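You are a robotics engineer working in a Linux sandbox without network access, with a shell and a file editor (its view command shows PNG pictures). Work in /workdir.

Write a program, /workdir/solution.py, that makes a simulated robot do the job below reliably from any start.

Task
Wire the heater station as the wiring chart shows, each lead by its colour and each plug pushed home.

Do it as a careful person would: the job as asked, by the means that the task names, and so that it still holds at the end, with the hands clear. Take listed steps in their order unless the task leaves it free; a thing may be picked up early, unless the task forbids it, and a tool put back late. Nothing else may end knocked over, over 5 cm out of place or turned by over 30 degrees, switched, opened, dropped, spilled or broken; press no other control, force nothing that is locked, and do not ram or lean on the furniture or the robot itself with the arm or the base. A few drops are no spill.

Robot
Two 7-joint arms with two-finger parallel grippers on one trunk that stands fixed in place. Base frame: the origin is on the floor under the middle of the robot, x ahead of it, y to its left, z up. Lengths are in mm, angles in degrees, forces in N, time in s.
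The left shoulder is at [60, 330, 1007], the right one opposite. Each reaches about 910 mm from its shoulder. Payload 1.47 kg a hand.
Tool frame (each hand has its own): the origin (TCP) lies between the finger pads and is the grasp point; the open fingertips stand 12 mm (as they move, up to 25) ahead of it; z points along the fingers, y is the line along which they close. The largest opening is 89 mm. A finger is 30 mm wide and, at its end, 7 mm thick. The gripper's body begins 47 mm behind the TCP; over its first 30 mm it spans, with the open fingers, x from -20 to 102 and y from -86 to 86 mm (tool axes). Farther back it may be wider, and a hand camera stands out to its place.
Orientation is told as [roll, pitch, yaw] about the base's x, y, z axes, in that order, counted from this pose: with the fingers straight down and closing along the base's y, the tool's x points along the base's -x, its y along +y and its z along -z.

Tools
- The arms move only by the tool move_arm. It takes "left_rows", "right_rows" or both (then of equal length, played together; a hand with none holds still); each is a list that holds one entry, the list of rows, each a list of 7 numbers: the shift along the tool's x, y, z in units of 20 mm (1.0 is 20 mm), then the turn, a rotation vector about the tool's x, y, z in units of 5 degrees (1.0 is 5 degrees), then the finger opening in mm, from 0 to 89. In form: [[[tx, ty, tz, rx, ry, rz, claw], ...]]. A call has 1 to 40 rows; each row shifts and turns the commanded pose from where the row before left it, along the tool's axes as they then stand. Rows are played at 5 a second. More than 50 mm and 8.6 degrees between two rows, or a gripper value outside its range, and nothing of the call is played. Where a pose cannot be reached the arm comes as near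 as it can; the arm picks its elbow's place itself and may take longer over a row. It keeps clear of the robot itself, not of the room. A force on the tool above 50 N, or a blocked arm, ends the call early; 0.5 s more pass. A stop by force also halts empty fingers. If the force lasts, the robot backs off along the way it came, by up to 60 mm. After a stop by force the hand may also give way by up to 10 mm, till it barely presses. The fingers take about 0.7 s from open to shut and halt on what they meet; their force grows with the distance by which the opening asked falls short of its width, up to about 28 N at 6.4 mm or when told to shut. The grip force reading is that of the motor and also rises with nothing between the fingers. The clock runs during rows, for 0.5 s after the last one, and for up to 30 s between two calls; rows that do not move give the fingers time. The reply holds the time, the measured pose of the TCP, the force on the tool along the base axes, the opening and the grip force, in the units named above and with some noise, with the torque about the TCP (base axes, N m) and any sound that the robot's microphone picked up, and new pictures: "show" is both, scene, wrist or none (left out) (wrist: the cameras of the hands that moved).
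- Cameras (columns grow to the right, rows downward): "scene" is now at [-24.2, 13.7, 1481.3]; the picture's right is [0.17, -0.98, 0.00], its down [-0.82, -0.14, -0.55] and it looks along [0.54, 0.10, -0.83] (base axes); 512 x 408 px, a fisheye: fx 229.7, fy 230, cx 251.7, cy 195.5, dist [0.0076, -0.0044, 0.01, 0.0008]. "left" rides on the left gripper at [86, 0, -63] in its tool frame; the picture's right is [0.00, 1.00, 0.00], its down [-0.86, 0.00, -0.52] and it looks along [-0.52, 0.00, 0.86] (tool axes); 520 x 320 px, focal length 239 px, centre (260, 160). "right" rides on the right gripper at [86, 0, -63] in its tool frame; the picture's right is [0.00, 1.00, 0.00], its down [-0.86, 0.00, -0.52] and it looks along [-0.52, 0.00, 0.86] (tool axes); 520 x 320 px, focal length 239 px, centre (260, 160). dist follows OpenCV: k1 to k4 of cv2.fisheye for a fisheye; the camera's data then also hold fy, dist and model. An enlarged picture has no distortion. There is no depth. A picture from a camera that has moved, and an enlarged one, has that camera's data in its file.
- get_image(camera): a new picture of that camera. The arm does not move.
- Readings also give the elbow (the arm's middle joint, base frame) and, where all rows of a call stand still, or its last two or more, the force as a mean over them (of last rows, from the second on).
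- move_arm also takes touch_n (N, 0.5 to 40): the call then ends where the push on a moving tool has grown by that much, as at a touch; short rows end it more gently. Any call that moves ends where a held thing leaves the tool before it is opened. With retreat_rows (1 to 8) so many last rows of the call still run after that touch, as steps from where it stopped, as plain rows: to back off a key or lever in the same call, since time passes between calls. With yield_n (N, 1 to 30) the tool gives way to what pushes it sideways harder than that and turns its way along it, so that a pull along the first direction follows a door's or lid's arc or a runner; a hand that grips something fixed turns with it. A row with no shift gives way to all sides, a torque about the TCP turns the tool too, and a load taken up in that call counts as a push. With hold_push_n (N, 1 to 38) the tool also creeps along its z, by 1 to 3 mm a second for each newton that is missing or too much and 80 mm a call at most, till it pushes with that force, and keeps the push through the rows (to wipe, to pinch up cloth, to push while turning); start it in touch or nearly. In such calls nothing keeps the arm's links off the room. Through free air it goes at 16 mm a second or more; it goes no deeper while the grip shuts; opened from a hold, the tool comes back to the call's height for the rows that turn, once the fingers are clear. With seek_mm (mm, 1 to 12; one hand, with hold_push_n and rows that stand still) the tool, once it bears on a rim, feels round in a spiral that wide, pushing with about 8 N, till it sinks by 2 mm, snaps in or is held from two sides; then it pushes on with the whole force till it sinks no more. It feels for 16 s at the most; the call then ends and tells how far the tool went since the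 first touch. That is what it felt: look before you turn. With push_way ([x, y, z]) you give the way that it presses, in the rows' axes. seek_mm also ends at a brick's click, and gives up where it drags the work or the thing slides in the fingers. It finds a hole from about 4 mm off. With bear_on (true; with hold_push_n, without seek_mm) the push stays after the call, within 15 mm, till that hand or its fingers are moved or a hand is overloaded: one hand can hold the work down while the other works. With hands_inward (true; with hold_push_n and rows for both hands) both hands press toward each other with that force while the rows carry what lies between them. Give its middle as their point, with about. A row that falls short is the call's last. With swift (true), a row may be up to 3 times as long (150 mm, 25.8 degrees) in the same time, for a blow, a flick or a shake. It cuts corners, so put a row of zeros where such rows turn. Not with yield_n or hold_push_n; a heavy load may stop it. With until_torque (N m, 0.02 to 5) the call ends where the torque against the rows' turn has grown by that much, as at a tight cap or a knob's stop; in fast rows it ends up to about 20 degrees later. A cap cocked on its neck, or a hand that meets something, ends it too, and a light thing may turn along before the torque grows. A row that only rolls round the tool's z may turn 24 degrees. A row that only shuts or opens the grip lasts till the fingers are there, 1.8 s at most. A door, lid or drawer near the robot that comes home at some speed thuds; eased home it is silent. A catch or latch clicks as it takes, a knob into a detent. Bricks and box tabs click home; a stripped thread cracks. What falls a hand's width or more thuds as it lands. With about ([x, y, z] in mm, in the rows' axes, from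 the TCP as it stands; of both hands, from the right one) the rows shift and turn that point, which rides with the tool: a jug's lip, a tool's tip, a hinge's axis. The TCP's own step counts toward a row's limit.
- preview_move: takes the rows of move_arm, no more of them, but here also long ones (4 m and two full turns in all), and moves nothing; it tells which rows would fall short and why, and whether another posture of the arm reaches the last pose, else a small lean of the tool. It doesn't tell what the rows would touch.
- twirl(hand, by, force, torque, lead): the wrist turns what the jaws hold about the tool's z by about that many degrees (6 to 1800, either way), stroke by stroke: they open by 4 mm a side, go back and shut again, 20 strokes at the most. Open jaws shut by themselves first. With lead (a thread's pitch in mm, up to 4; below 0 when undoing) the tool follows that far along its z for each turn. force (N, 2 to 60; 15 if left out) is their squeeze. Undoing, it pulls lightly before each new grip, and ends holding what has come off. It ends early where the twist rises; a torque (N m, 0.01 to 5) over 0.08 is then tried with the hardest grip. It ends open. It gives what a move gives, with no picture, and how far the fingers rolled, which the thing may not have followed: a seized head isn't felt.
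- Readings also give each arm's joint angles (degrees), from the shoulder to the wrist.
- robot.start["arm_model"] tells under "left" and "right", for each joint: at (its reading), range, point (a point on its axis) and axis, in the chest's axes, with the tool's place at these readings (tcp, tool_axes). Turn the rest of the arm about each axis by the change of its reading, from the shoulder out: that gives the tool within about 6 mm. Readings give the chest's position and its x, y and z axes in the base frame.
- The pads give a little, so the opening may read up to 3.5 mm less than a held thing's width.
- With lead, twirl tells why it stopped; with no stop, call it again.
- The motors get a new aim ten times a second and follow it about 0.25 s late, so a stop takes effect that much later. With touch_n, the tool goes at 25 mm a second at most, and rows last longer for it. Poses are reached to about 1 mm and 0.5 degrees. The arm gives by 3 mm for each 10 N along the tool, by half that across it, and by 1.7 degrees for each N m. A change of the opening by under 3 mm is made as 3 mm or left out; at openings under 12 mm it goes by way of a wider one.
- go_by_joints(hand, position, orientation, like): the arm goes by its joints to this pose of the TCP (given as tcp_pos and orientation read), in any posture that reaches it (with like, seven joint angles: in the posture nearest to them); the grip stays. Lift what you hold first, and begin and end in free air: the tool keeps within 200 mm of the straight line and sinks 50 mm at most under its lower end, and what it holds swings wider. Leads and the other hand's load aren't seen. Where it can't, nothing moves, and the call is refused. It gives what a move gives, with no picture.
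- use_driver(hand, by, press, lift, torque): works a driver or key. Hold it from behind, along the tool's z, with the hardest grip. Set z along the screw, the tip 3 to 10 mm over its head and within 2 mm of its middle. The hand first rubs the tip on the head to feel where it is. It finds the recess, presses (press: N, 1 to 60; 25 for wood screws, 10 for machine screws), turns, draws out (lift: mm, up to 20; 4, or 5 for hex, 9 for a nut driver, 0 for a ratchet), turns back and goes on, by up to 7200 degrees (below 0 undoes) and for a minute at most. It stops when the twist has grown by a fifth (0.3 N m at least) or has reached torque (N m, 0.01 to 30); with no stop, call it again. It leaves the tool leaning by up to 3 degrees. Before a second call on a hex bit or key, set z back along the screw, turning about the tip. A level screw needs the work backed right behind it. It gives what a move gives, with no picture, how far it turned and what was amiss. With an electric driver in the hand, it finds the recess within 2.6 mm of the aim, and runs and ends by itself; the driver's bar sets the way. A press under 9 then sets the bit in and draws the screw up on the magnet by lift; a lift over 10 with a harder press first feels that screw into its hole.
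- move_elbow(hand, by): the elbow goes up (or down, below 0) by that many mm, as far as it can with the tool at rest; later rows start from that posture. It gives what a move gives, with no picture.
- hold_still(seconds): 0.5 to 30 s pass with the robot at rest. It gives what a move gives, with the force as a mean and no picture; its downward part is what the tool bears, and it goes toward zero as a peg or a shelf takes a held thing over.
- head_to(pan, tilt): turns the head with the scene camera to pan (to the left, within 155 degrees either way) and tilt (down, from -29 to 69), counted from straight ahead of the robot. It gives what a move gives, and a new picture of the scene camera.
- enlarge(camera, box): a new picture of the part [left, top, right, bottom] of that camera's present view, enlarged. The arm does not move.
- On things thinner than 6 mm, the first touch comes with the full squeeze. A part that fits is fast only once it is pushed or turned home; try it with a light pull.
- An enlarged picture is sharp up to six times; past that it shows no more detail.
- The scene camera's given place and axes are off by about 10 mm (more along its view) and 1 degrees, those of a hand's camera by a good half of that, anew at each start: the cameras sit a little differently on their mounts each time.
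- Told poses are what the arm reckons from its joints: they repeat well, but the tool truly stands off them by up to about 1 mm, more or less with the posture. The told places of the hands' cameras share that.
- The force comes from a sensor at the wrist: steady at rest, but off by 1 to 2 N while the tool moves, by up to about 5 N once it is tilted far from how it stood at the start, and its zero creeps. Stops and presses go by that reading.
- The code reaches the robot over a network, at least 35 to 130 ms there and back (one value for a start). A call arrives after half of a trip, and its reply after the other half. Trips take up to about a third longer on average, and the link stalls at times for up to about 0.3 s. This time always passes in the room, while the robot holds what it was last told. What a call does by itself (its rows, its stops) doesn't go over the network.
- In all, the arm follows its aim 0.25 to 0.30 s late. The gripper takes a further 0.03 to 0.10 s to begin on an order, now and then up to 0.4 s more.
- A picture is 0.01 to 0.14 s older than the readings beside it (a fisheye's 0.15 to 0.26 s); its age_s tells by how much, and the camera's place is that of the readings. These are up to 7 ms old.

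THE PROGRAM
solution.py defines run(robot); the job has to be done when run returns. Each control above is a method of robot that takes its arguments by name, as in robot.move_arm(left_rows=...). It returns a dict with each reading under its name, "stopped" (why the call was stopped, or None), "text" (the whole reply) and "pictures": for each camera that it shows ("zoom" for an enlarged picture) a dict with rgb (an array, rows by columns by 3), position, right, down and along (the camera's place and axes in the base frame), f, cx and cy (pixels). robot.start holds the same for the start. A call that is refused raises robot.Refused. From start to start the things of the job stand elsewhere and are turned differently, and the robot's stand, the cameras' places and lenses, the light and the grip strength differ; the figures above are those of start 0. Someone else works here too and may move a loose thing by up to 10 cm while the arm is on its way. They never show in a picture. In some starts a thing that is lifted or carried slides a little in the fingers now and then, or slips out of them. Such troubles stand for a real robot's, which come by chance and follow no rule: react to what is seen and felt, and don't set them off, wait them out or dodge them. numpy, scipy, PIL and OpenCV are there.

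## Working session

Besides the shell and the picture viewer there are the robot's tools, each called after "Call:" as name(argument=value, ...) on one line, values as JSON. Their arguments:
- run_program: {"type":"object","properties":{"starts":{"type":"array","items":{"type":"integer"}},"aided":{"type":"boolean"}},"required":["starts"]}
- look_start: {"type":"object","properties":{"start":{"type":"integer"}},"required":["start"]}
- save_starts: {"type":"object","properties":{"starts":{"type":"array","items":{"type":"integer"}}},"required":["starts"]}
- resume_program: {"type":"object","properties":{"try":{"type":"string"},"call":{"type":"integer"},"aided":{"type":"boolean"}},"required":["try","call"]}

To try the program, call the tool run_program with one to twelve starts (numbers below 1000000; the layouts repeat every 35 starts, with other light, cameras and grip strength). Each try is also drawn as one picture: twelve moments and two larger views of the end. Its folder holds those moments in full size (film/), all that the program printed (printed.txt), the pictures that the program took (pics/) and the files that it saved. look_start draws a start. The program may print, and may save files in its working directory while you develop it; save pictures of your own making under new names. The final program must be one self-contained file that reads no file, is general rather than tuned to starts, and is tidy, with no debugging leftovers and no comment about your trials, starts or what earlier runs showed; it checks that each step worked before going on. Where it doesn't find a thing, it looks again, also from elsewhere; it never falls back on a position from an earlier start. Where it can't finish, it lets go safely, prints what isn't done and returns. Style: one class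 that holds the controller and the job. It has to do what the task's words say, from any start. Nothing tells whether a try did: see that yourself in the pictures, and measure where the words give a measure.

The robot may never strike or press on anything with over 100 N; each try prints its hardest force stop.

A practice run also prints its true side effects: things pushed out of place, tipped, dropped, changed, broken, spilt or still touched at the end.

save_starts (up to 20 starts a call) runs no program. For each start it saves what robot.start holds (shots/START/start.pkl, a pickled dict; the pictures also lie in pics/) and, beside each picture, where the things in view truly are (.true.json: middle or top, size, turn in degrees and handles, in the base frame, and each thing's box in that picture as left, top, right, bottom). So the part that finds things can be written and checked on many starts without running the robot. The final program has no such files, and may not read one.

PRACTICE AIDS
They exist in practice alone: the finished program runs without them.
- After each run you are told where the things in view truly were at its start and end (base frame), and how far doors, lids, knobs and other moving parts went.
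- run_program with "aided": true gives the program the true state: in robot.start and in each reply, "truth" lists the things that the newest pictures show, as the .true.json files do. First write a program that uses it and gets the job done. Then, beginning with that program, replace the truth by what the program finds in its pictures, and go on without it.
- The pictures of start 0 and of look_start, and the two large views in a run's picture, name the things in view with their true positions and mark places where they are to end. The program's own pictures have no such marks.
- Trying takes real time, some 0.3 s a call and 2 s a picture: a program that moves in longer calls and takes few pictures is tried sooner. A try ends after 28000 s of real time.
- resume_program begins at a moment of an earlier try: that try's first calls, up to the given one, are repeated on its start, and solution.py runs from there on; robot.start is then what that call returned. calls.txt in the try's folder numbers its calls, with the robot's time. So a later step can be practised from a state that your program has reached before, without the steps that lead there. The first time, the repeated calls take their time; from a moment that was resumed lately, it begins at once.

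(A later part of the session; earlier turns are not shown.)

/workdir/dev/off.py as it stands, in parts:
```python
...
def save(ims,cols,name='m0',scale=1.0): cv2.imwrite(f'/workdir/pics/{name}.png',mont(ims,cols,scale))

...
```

```bash
cd /workdir && ls runs | tail -20 && ls runs/022_start300 runs/022_start300/film && md5sum solution.py && wc -l solution.py
```

```text
020_start47
020_start48
020_start49
020_start51
020_start52
020_start53
020_start54
021_start51
022_start106
022_start142
022_start179
022_start217
022_start254
022_start300
022_start337
022_start374
022_start412
022_start452
022_start490
022_start528
runs/022_start300:
calls.txt
film
film.png
pics
printed.txt
solution.py

runs/022_start300/film:
00_0s.png
01_45s.png
02_102s.png
03_151s.png
04_220s.png
05_315s.png
06_447s.png
07_615s.png
08_845s.png
09_988s.png
10_1161s.png
11_1292s.png
47d4679aa5f001c9983ee69a5bebc089  solution.py
1483 solution.py
```

View /workdir/runs/022_start300/film.png

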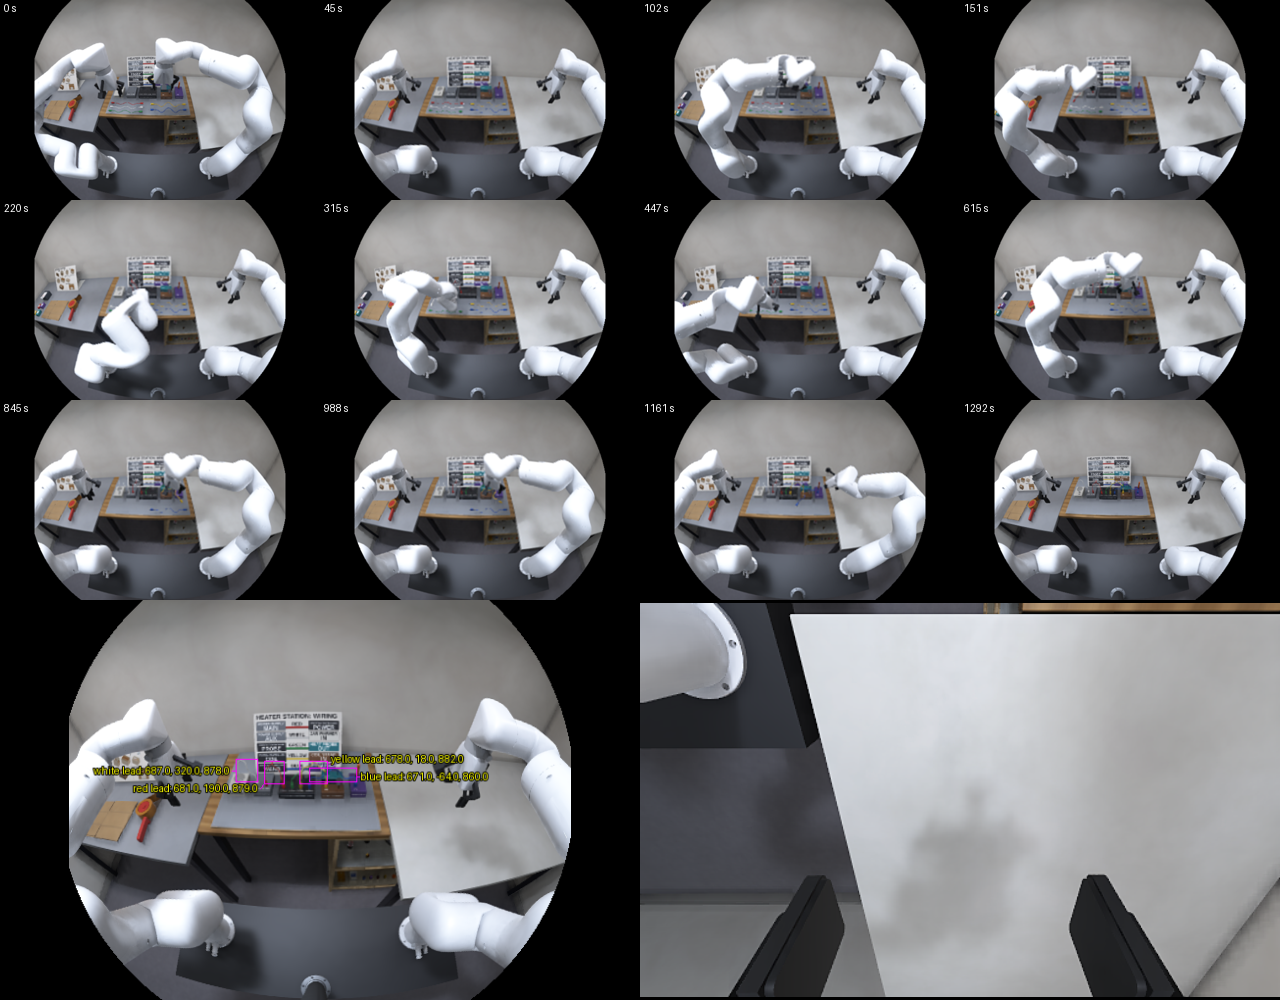

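View /workdir/runs/022_start490/film.png

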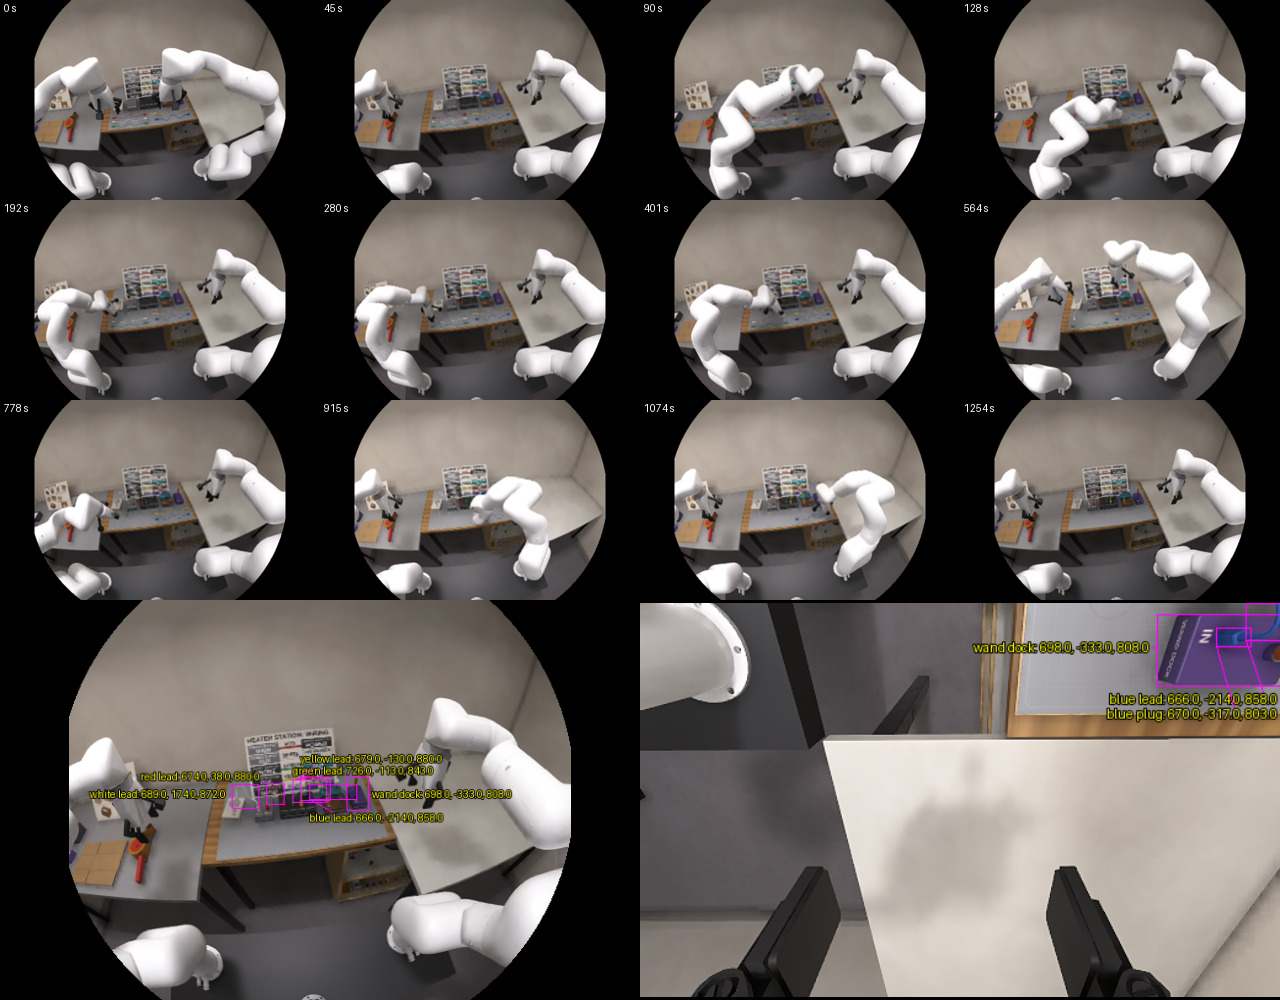

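```bash
cd /workdir && for s in 300 490 337; do echo == $s; cat runs/022_start$s/printed.txt | head -20; head -5 runs/022_start$s/calls.txt; ls runs/022_start$s/pics | wc -l; done
```

```text
== 300
All five leads are wired as the chart shows.
1 2.4 s go_by_joints
2 2.4 s enlarge
3 4.2 s enlarge
4 6.4 s enlarge
5 14.9 s go_by_joints
302
== 490
All five leads are wired as the chart shows.
1 2.0 s go_by_joints
2 2.0 s enlarge
3 3.9 s enlarge
4 6.1 s enlarge
5 14.6 s go_by_joints
314
== 337
All five leads are wired as the chart shows.
1 2.2 s go_by_joints
2 2.2 s enlarge
3 4.8 s enlarge
4 7.7 s enlarge
5 16.2 s go_by_joints
292
```

```bash
cd /workdir && ls runs/022_start300/pics | tail -24; tail -30 runs/022_start300/calls.txt; sed -n 1,400p src/70_job.py
```

```text
679_zoom.json
679_zoom.png
681_zoom.json
681_zoom.png
683_zoom.json
683_zoom.png
689_zoom.json
689_zoom.png
700_zoom.json
700_zoom.png
703_zoom.json
703_zoom.png
724_zoom.json
724_zoom.png
725_zoom.json
725_zoom.png
726_zoom.json
726_zoom.png
728_zoom.json
728_zoom.png
729_zoom.json
729_zoom.png
730_zoom.json
730_zoom.png
648 1227.3 s enlarge
649 1228.8 s move_arm
650 1229.6 s move_arm
651 1230.4 s move_arm
652 1231.1 s move_arm
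653 1231.9 s move_arm
654 1232.7 s move_arm
655 1233.5 s move_arm
656 1234.3 s move_arm
657 1235.1 s move_arm
658 1235.9 s move_arm
659 1236.6 s move_arm
660 1237.4 s move_arm
661 1238.2 s move_arm
662 1239.0 s move_arm
663 1240.6 s move_arm
664 1243.0 s move_arm
665 1249.0 s move_arm
666 1251.0 s move_arm
667 1252.4 s move_arm
668 1257.4 s go_by_joints
669 1257.5 s enlarge
670 1259.9 s enlarge
671 1263.5 s enlarge
672 1272.2 s go_by_joints
673 1272.3 s enlarge
674 1275.9 s enlarge
675 1279.7 s enlarge
676 1286.0 s go_by_joints
677 1292.0 s go_by_joints

    # ------------------------------------------------------------------ one plug

    def hand_for(self, point):
        """The hand that is to look at a point, with the other one out of its way."""
        if SIDE[self.busy] * point[1] < -50:
            self.busy = HANDS[1 - HANDS.index(self.busy)]
        self.make_way(self.busy)
        if self.claw[self.busy] < 80:
            self.set_fingers(self.busy, 89)
        return self.busy

    def is_loose(self, plug):
        """Whether a plug is neither one of the seated ones nor upright on a device."""
        middle = plug[0] + plug[1] @ PLUG_MIDDLE
        upright = plug[1][2, 0] < -0.95 and abs(plug[0][2] - self.level) < 8
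        return not upright and all(np.linalg.norm(middle - self.sockets[name] - 13 * UP) > 13 for name in self.filled)

    def find_plugs(self, colour, count, aim):
        """Look for the loose plugs of a lead, from other places too if they are not all seen."""
        front = self.middle_of("controller") + [-110, 0, 10 - CASE_HEIGHT]
        aims = [aim] + [front + [ahead, aside, 0] for ahead in (0, 110) for aside in (0, 220, -220)]
        tried, plugs = [], []
        while aims and len(plugs) < count:
            aim = aims.pop(0)
            if any(np.linalg.norm(aim - other) < 45 for other in tried):
                continue
            tried.append(aim)
            views = self.look_round(self.hand_for(aim), aim)
            if len(views) < 3:
                continue
            self.trace_leads(views, aim)
            fits = [self.best_plug(views, colour, spot) for spot in self.thick_spots(views, colour)]
            for plug, share in sorted(fits, key=lambda fit: -fit[1]):
                is_new = all(np.linalg.norm(plug[0] - other[0]) > 26 for other in plugs)
                if share > 0.5 and is_new and self.is_loose(plug):
                    plugs.append(plug)
            if len(self.cords[colour]) > 50 and len(tried) < 3:
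                aims.insert(0, np.array([*np.median(self.cords[colour], 0)[:2], front[2]]))
        return plugs[:count]

    def look_closer(self, colour, plug):
        """A plug's pose from enlarged views, or None if it isn't there."""
        middle = plug[0] + plug[1] @ PLUG_MIDDLE
        views = self.look_round(self.hand_for(middle), middle, 85)
        if len(views) < 2:
            return plug
        fits = [self.fit_plug(views, colour, (plug[0], plug[1] @ self.turn("x", roll))) for roll in (0, 30, 60)]
        closer, share = max(fits + [self.best_plug(views, colour, middle)], key=lambda fit: fit[1])
        return closer if share > 0.45 else None

    def approach(self, colour, sockets, anchor, aim):
        """Find a loose plug, plan its way and bring a hand over it.  Gives the plan, or None."""
        plugs = self.find_plugs(colour, len(sockets), aim)
        plan = next(self.plans(colour, plugs, sockets, anchor), None)
        closer = plan and self.look_closer(colour, plan["plug"])
        if closer is None:
            return None
        plugs = [closer if plug is plan["plug"] else plug for plug in plugs]
        plans = (plan for plan in self.plans(colour, plugs, sockets, anchor) if plan["plug"] is closer)
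        for plan in itertools.islice(plans, 16):
            hand, start = plan["hand"], self.compose(closer, plan["grip"])
            way = self.whole_way(plan, self.invert(plan["grip"]), start)
            if way and self.make_way(hand):
                self.busy = hand
                if self.claw[hand] != OPEN_TO_TAKE:
                    self.set_fingers(hand, OPEN_TO_TAKE)
                if self.travel(hand, self.backed(start, 45), plan["posture"]) and self.in_reach(hand, *way):
                    return plan
        return None

    def sight_plug(self, hand, colour, plug):
        """Refit a plug's pose to an enlarged view from where the hand stands."""
        middle = plug[0] + plug[1] @ PLUG_MIDDLE
        view = self.close_up(hand, middle, 50)
        view["range"] = np.linalg.norm(middle - self.camera(view)[0])
        return self.fit_plug([view], colour, plug, (1.2, 1.2, 0.7, 8, 2, 4), (4, 3, 2.5, 2, 1.5, 1.2, 1.0, 0.8, 0.8))

    def holding(self, hand):
        return 10.5 < self.state[hand + "_finger_gap"] < 18.5

    def take(self, plan):
        """Check that the plug still lies there and grip it.  Gives its pose in the tool, or None."""
        hand = plan["hand"]
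        plug, share = self.sight_plug(hand, plan["colour"], plan["plug"])
        twist = np.degrees(Rotation.from_matrix(plan["plug"][1].T @ plug[1]).as_rotvec()[0])
        grip = max((self.deepest_grip(plug, plan["lean"], plan["roll"] - back) for back in (0.0, twist)),
                   key=lambda option: option[1])[0]
        if share < 0.3 or grip is None:
            return None
        grasp = self.compose(plug, grip)
        if not self.move(hand, self.backed(grasp, 20), step=10, touch_n=5):
            return None
        self.move(hand, grasp, step=3, touch_n=4)
        if np.linalg.norm(self.pose(hand)[0] - grasp[0]) > 2.5:
            return None
        held = self.compose(self.invert(self.pose(hand)), plug)
        self.set_fingers(hand, 0)
        pin = self.unit(held[1][:, 0] * [1, 0, 1])
        square = np.column_stack([pin, [0, 1, 0], np.cross(pin, [0, 1, 0])])
        return (held[0] * [1, 0, 1], square) if self.holding(hand) else None

    def force(self, hand):
        return np.array(self.state[hand + "_wrist_force"], float)

    def carried_freely(self, plan):
        """Whether the plug is still in the fingers, with its cord slack."""
        return self.holding(plan["hand"]) and np.linalg.norm(self.force(plan["hand"]) - plan["slack"]) < 6.0

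    def carry(self, plan, *poses, step=10.0):
        """Take the held plug from pose to pose; False if it bumps, is lost or pulls at its cord."""
        return all(self.move(plan["hand"], pose, step=step, turn_step=4, touch_n=6) and self.carried_freely(plan)
                   for pose in poses)

    def sight_socket(self, plan):
        """Find the socket afresh with the camera that also sees the held plug."""
        hand, name = plan["hand"], plan["socket"]
        for back, aside, height in (SIGHT, (48, -28, 38), (66, 40, 45), (66, -40, 45), (70, 0, 35)):
            pose = self.sight_pose(plan, plan["held"], (back, aside, height))
            if self.crowding([pose], 14.0, self.to_solids)[0] > 0.8:
                continue
            if not self.carry(plan, pose):
                return False
            view = self.close_up(hand, self.sockets[name], 70)
            for socket in self.find_sockets(view, self.sockets[name], 24, 24, step=0.25):
                if np.linalg.norm(socket["place"] - self.sockets[name]) < 12:
                    self.sockets[name] = socket["place"]
                    return True
        self.sockets_moved = True
        return False

    def sight_held(self, hand, held):
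        """The upright plug's pose in the fingers, by the rim and the foot of its sleeve and its front edge."""
        tool, middle = self.pose(hand), held[0] + held[1] @ PLUG_MIDDLE
        view = self.close_up(hand, tool[0] + tool[1] @ middle, 50)
        logs = cv2.GaussianBlur(np.log(view["rgb"] + 20.0), (0, 0), 1.0)
        eye = self.compose(self.invert(tool), self.camera(view))
        shifts = np.array([self.unit(np.cross([0, 1, 0], middle - eye[0])), [0, 1, 0]])
        along = np.linspace(-1, 1, 11)
        rim, foot = (np.column_stack([0 * along, np.sin(span * along), np.cos(span * along)]) for span in (0.9, 1.7))
        front = np.tile([0.6, 0.0, 0.8], (len(along), 1))
        edge = [-PLUG_ROUNDING, 0, PLUG_HALF - PLUG_ROUNDING] + np.outer(along, [0, 3.5, 0]) + PLUG_ROUNDING * front
        marks = np.vstack([[-SLEEVE_END, 0, 0] + SLEEVE_RIM * rim, [-PLUG_LENGTH, 0, 0] + SLEEVE_FOOT * foot, edge])
        across = 0.3 * np.vstack([rim, foot, front])
        best = np.zeros(3)
        for spans, steps in (((6, 1.5, 16), (0.25, 0.5, 1.0)), ((0.3, 0.5, 1.2), (0.05, 0.1, 0.2))):
            grid = np.mgrid[tuple(slice(-span, span + 1e-6, step) for span, step in zip(spans, steps))]
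            trials = best + grid.reshape(3, -1).T
            axes = self.turn("y", trials[:, 2:]) @ held[1]
            places = middle + trials[:, :2] @ shifts - axes @ PLUG_MIDDLE
            outer, inner = (self.project(view, places[:, None] + points @ axes.transpose(0, 2, 1), eye)
                            for points in (marks + across, marks - across))
            rise = np.stack([self.sample(plane, outer) - self.sample(plane, inner) for plane in cv2.split(logs)], -1)
            rise = rise.reshape(len(trials), 3, len(along), 3) / 0.25
            shade = np.tanh(rise.mean(3)).mean(2)
            scores = shade[:, 1] - shade[:, 0] + np.tanh(np.linalg.norm(rise[:, 2].mean(1), axis=1))
            index = (scores - 0.05 * np.linalg.norm(trials / [2, 1, 5], axis=1)).argmax()
            best = trials[index]
        return (places[index], axes[index]) if scores[index] > 1.5 else held

    def height_of(self, plan):
        """How far the held plug's face stands above its socket."""
        return self.compose(self.pose(plan["hand"]), plan["held"])[0][2] - self.sockets[plan["socket"]][2]

    def feel_in(self, hand):
        """Feel round for the hole from its rim, and press."""
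        self.note(self.robot.move_arm(**{hand + "_rows": [self.rows(hand, [self.aim[hand]] * 5)]}, hold_push_n=26,
                                      seek_mm=4, push_way=(-UP @ self.pose(hand)[1]).tolist()))
        self.aim[hand] = self.pose(hand)

    def press(self, plan):
        """Press down step by step, till the plug snaps home or will not go on.

        The hand gives way to side forces, and takes back the tilt that the load gives to its wrist."""
        hand, pin = plan["hand"], LEADS[plan["colour"]][2]
        upright = self.seated(plan["socket"], plan["heading"], plan["held"])[1]
        for _ in range(24):
            push, on_rim = self.force(hand) - plan["rest"], self.height_of(plan) > pin - 2
            if "snap" in self.heard or push[2] > (21 if on_rim else 31) or not self.holding(hand):
                return
            place, axes = self.aim[hand]
            tilt = np.clip(0.7 * Rotation.from_matrix(upright @ self.pose(hand)[1].T).as_rotvec(), -0.015, 0.015)
            shift = [*np.clip(0.25 * push[:2], -1, 1), -2.0]
            self.move(hand, (place + shift, Rotation.from_rotvec(tilt).as_matrix() @ axes))

    def push_home(self, plan):
        """Push the held plug straight into its socket; True once it has latched."""
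        hand, pin, offset = plan["hand"], LEADS[plan["colour"]][2], np.zeros(3)

        def at(height):
            place, axes = self.seated(plan["socket"], plan["heading"], plan["held"], height)
            return place + offset, axes

        if not self.carry(plan, at(pin + 22), at(pin + 12), step=5):
            return False
        plan["held"] = self.sight_held(hand, plan["held"])
        changes = np.arange(-20.0, 21.0, 5.0)
        crowding = self.crowding([self.seated(plan["socket"], plan["heading"] + change, plan["held"], 1.0)
                                  for change in changes], 14.0, self.to_solids)
        plan["heading"] += changes[(np.maximum(crowding, 0.8) + np.abs(changes) / 200).argmin()]
        if crowding.min() > 1.05 or not self.carry(plan, at(pin + 6), step=3):
            return False
        offset = np.clip(self.aim[hand][0] - self.pose(hand)[0], -2, 2)
        self.heard = ""
        self.move(hand, at(pin + 4))
        plan["rest"] = self.force(hand)
        self.press(plan)
        if "snap" not in self.heard and self.holding(hand):
            self.feel_in(hand)
            self.press(plan)
        fast = "snap" in self.heard or (self.holding(hand) and self.is_fast(plan))
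        self.move(hand, self.pose(hand))
        return fast

    def is_fast(self, plan):
        """Try the held plug with a light pull: one that is fast is pressed back, a loose one stays lifted."""
        hand = plan["hand"]
        place, axes = self.pose(hand)
        for height in range(2, 19, 2):
            self.move(hand, (place + height * UP, axes))
            if self.force(hand)[2] < plan["rest"][2] - 3:
                self.press(plan)
                return True
        return False

    def press_again(self, plan):
        """Grip a plug that stands in its socket and press it; True if it snaps home."""
        hand = plan["hand"]
        pose = self.seated(plan["socket"], plan["heading"], plan["held"], 4.0)
        back, aloft = self.leaving(pose)
        self.make_way(hand)
        self.set_fingers(hand, OPEN_TO_LEAVE)
        if not self.travel(hand, aloft):
            return False
        self.heard = ""
        if self.move(hand, back, pose, step=10, touch_n=5):
            plan["rest"] = self.force(hand)
            self.set_fingers(hand, 0)
            self.press(plan)
            self.move(hand, self.pose(hand))
        self.withdraw(hand, OPEN_TO_LEAVE)
        return "snap" in self.heard

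    def withdraw(self, hand, opening):
        """Let go and leave."""
        self.set_fingers(hand, opening)
        back, aloft = self.leaving(self.aim[hand])
        if not self.move(hand, back, step=10, touch_n=6):
            self.move(hand, back, step=10, touch_n=6)
        self.move(hand, aloft, touch_n=6)

    def put_back(self, hand, way):
        """Take the held plug back along the way that it came."""
        place, axes = self.pose(hand)
        poses = self.along(way, 15, 4)
        nearest = np.argmin([np.linalg.norm(pose[0] - place) + self.angle_between(pose[1], axes) for pose in poses])
        self.move(hand, (place + 15 * UP, axes), *poses[nearest::-1], (way[0][0] + 3 * UP, way[0][1]), touch_n=7)

    def plug_in(self, plan):
        """Take a plug, carry it to its socket, push it home and let go; True if it is in."""
        hand, plan["held"] = plan["hand"], self.take(plan)
        start = self.aim[hand]
        way = plan["held"] and self.best_carry(plan, plan["held"], start)
        if way:
            lifted = self.move(hand, way[0], step=5, touch_n=8)
            plan["slack"] = self.force(hand)
            if lifted and self.carry(plan, *way[1:], step=15) and self.sight_socket(plan) and self.push_home(plan):
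                self.withdraw(hand, OPEN_TO_LEAVE)
                return True
            if self.holding(hand):
                self.put_back(hand, [start, *way])
        lost_in_socket = "rest" in plan and not self.holding(hand)
        self.withdraw(hand, OPEN_TO_TAKE)
        return lost_in_socket and self.press_again(plan)

    # ------------------------------------------------------------------ the job

    def wire(self, colour, ends):
        """Seat both plugs of a lead, with some tries to spare."""
        known = self.cords.get(colour, ())
        before_sockets = np.mean([self.sockets[name] for name in ends], 0) - [110, 0, 0]
        middle = np.median(known, 0) + [40, 0, 0] if len(known) > 200 else before_sockets
        self.failures = 0
        while self.failures < 5:
            sockets = [name for name in ends if name not in self.filled]
            if not sockets:
                self.cords[colour] = self.arch(colour, ends)
                return
            aim = np.array([*middle[:2], self.level - CASE_HEIGHT + 15])
            plan = self.approach(colour, sockets, next((name for name in ends if name in self.filled), None), aim)
            if plan and self.plug_in(plan):
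                self.filled[plan["socket"]], self.cords[colour] = plan, np.zeros((0, 3))
                socket = self.sockets[plan["socket"]]
                middle = socket + 130 * self.unit((plan["other end"] - socket) * [1, 1, 0])
            else:
                self.failures += 1
                self.park(self.busy)
            if self.sockets_moved:
                self.inspect()

    def work(self):
        """Find the sockets, read the chart, wire every lead and check; gives what is left undone."""
        if not self.survey():
            return ["the sockets could not all be found"]
        self.wiring = self.read_chart()
        if not self.wiring:
            return ["the wiring chart could not be read"]
        for _ in range(3):
            for colour, ends in self.wiring.items():
                self.wire(colour, ends)
            self.inspect()
            if self.popped:
                self.popped = False
                for plan in self.filled.values():
                    self.press_again(plan)
            if len(self.filled) == len(self.sockets):
                break
        return self.missing()

    def missing(self):
        return [f"the {colour} lead is not in socket {name[1] + 1} of the {name[0]}"
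                for colour, ends in self.wiring.items() for name in ends if name not in self.filled]

    def clear_hands(self):
        """Let go of whatever is held and take both hands away."""
        for hand in HANDS:
            if self.claw[hand] == 0:
                self.withdraw(hand, OPEN_TO_TAKE)
            self.park(hand)

    def run(self):
        try:
            undone = self.work()
        except self.robot.Refused as refusal:
            undone = [f"a call was refused: {refusal}", *self.missing()]
        self.clear_hands()
        print("Not done: " + "; ".join(undone) if undone else "All five leads are wired as the chart shows.")
```

```bash
cd /workdir && cat > dev/ends.py <<'E'
import sys,glob,os,json
from PIL import Image, ImageDraw
def last(run,n=6):
    fs=sorted(glob.glob(f'runs/{run}/pics/*_zoom.png'),key=lambda f:int(os.path.basename(f).split('_')[0]))
    return fs[-n:]
for run in sys.argv[1:]:
    fs=last(run)
    ims=[Image.open(f) for f in fs]
    print(run,[i.size for i in ims])
    w=max(i.size[0] for i in ims);h=max(i.size[1] for i in ims)
    s=min(1,520/w)
    W,H=int(w*s),int(h*s)
    o=Image.new('RGB',(W*3,H*2))
    for k,i in enumerate(ims):
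        o.paste(i.resize((int(i.size[0]*s),int(i.size[1]*s))),(W*(k%3),H*(k//3)))
    ImageDraw.Draw(o).text((4,4),run,fill=(255,255,0))
    o.save(f'/tmp/end_{run}.png')
E
python dev/ends.py 022_start300 022_start490 022_start337 022_start142; grep -n "def inspect" -A60 src/40_room.py | head -120
```

```text
022_start300 [(520, 320), (520, 320), (520, 320), (520, 320), (520, 320), (520, 320)]
022_start490 [(520, 320), (520, 320), (520, 320), (520, 320), (520, 320), (520, 320)]
022_start337 [(520, 320), (520, 320), (520, 320), (520, 320), (520, 320), (520, 320)]
022_start142 [(520, 320), (520, 320), (520, 320), (520, 320), (520, 320), (520, 320)]
```

View /tmp/end_022_start300.png

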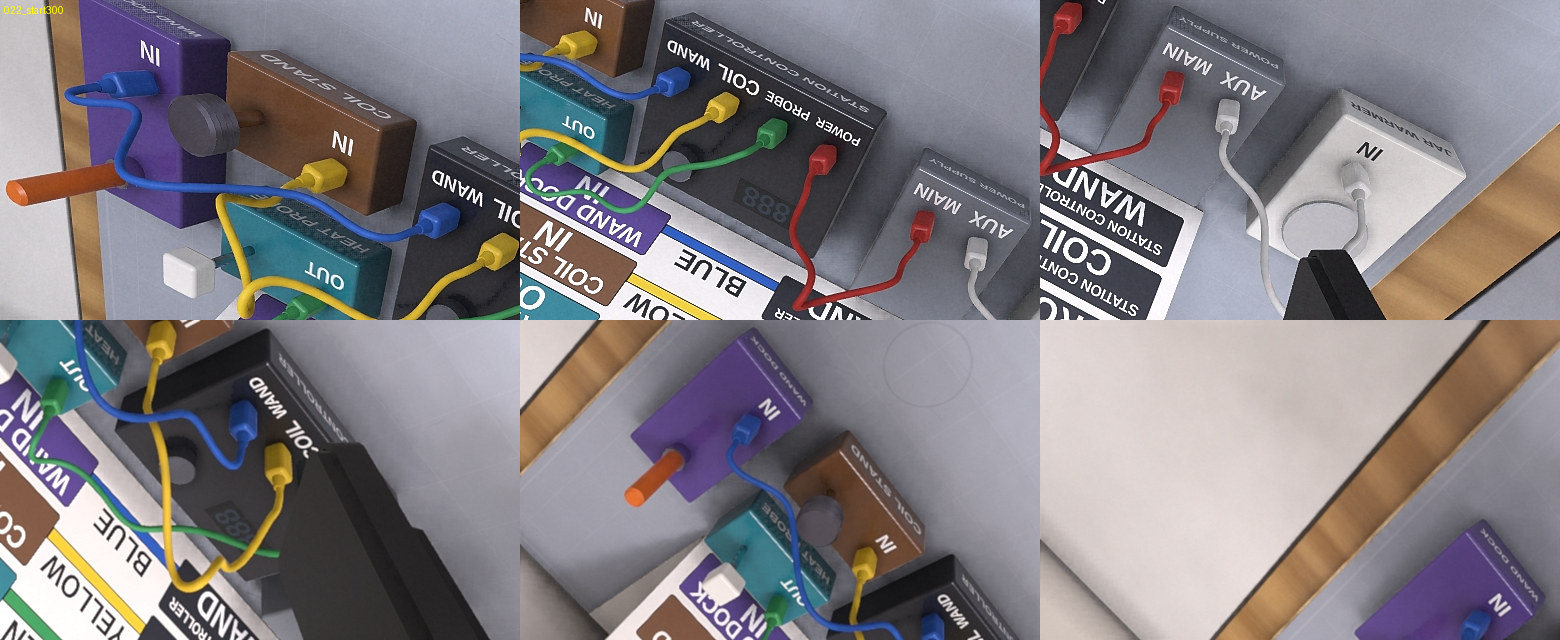

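View /tmp/end_022_start490.png

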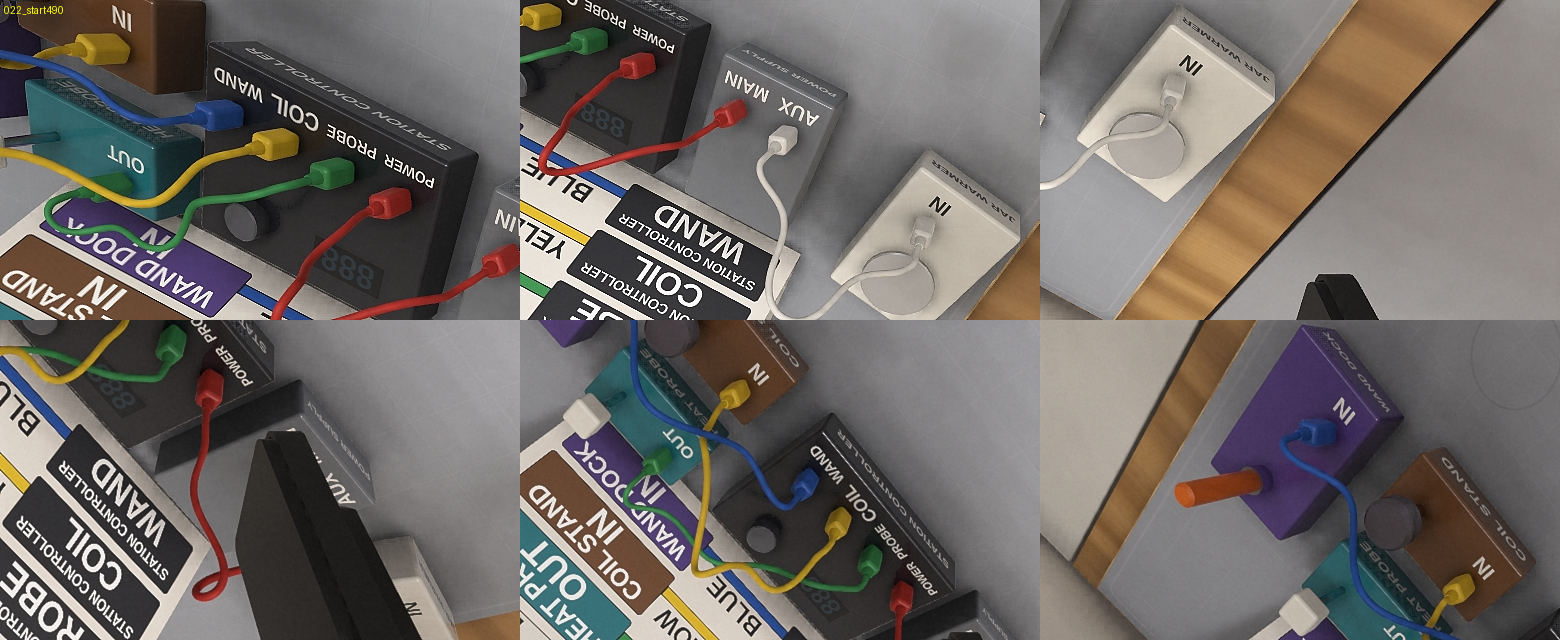

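View /tmp/end_022_start337.png

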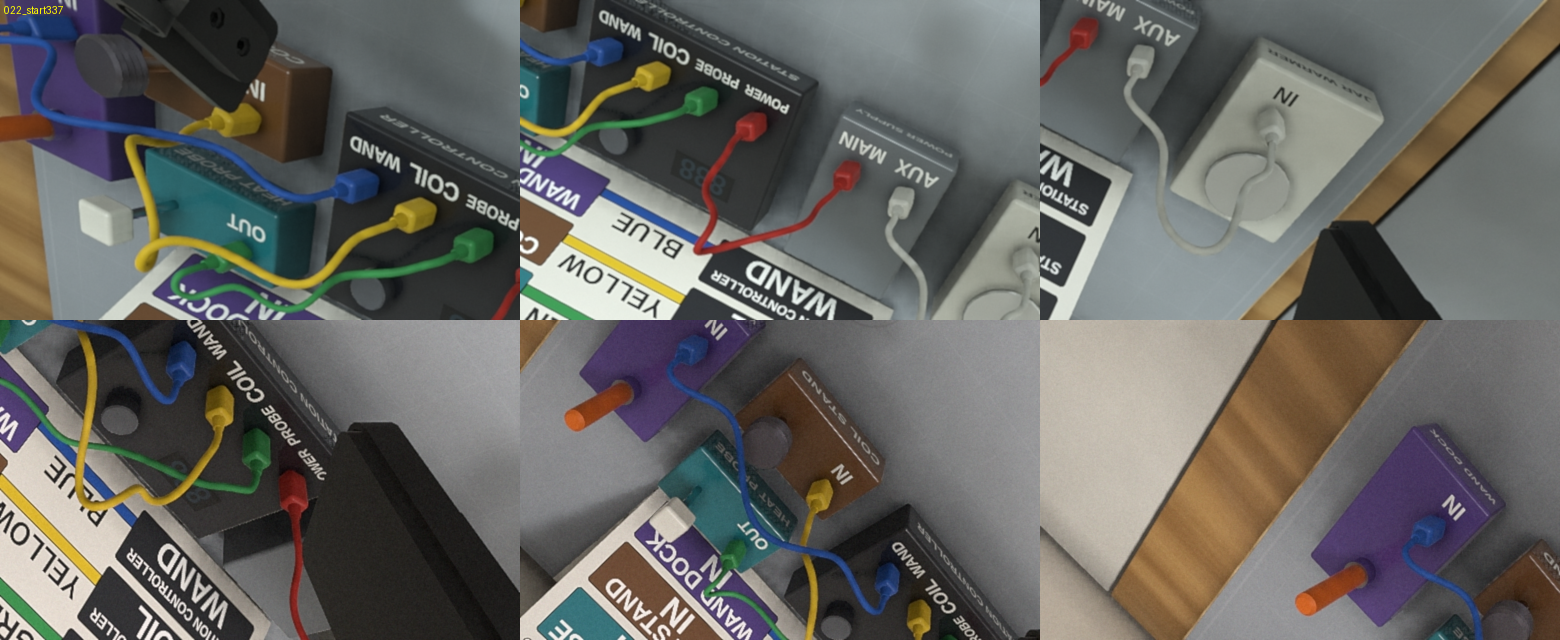

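View /tmp/end_022_start142.png

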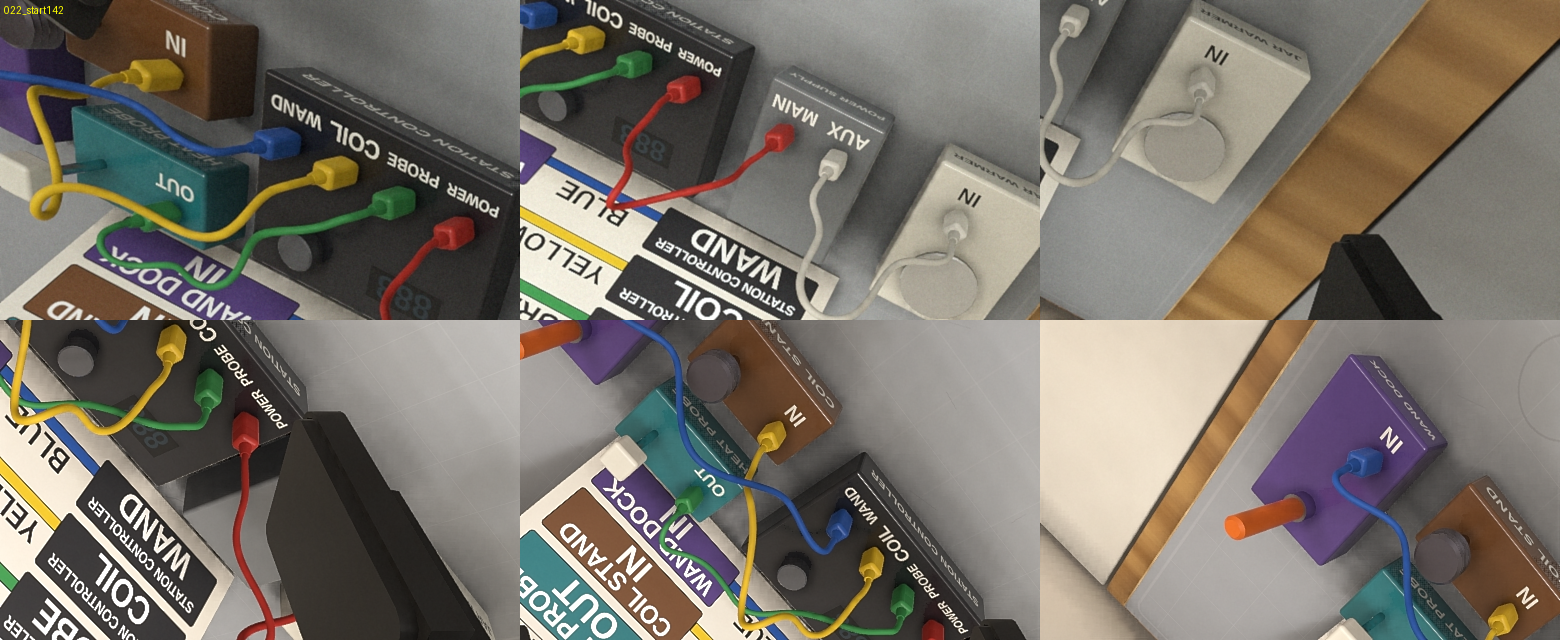

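```bash
cd /workdir && python - <<'E'
import glob,os
from PIL import Image, ImageDraw
def last(run,n=6):
    fs=sorted(glob.glob(f'runs/{run}/pics/*_zoom.png'),key=lambda f:int(os.path.basename(f).split('_')[0]))
    return fs[-n:]
for g,runs in enumerate([[217,254,452,179],[528,106,374,412]]):
    o=Image.new('RGB',(520*4,320*4))
    for r,s in enumerate(runs):
        fs=last(f'022_start{s}')
        for k,j in enumerate((0,1,2,5)):
            o.paste(Image.open(fs[j]),(520*k,320*r))
        ImageDraw.Draw(o).text((4,320*r+4),str(s),fill=(255,255,0))
    o.save(f'/tmp/ends{g}.png')
E
```

```text
(no output)
```

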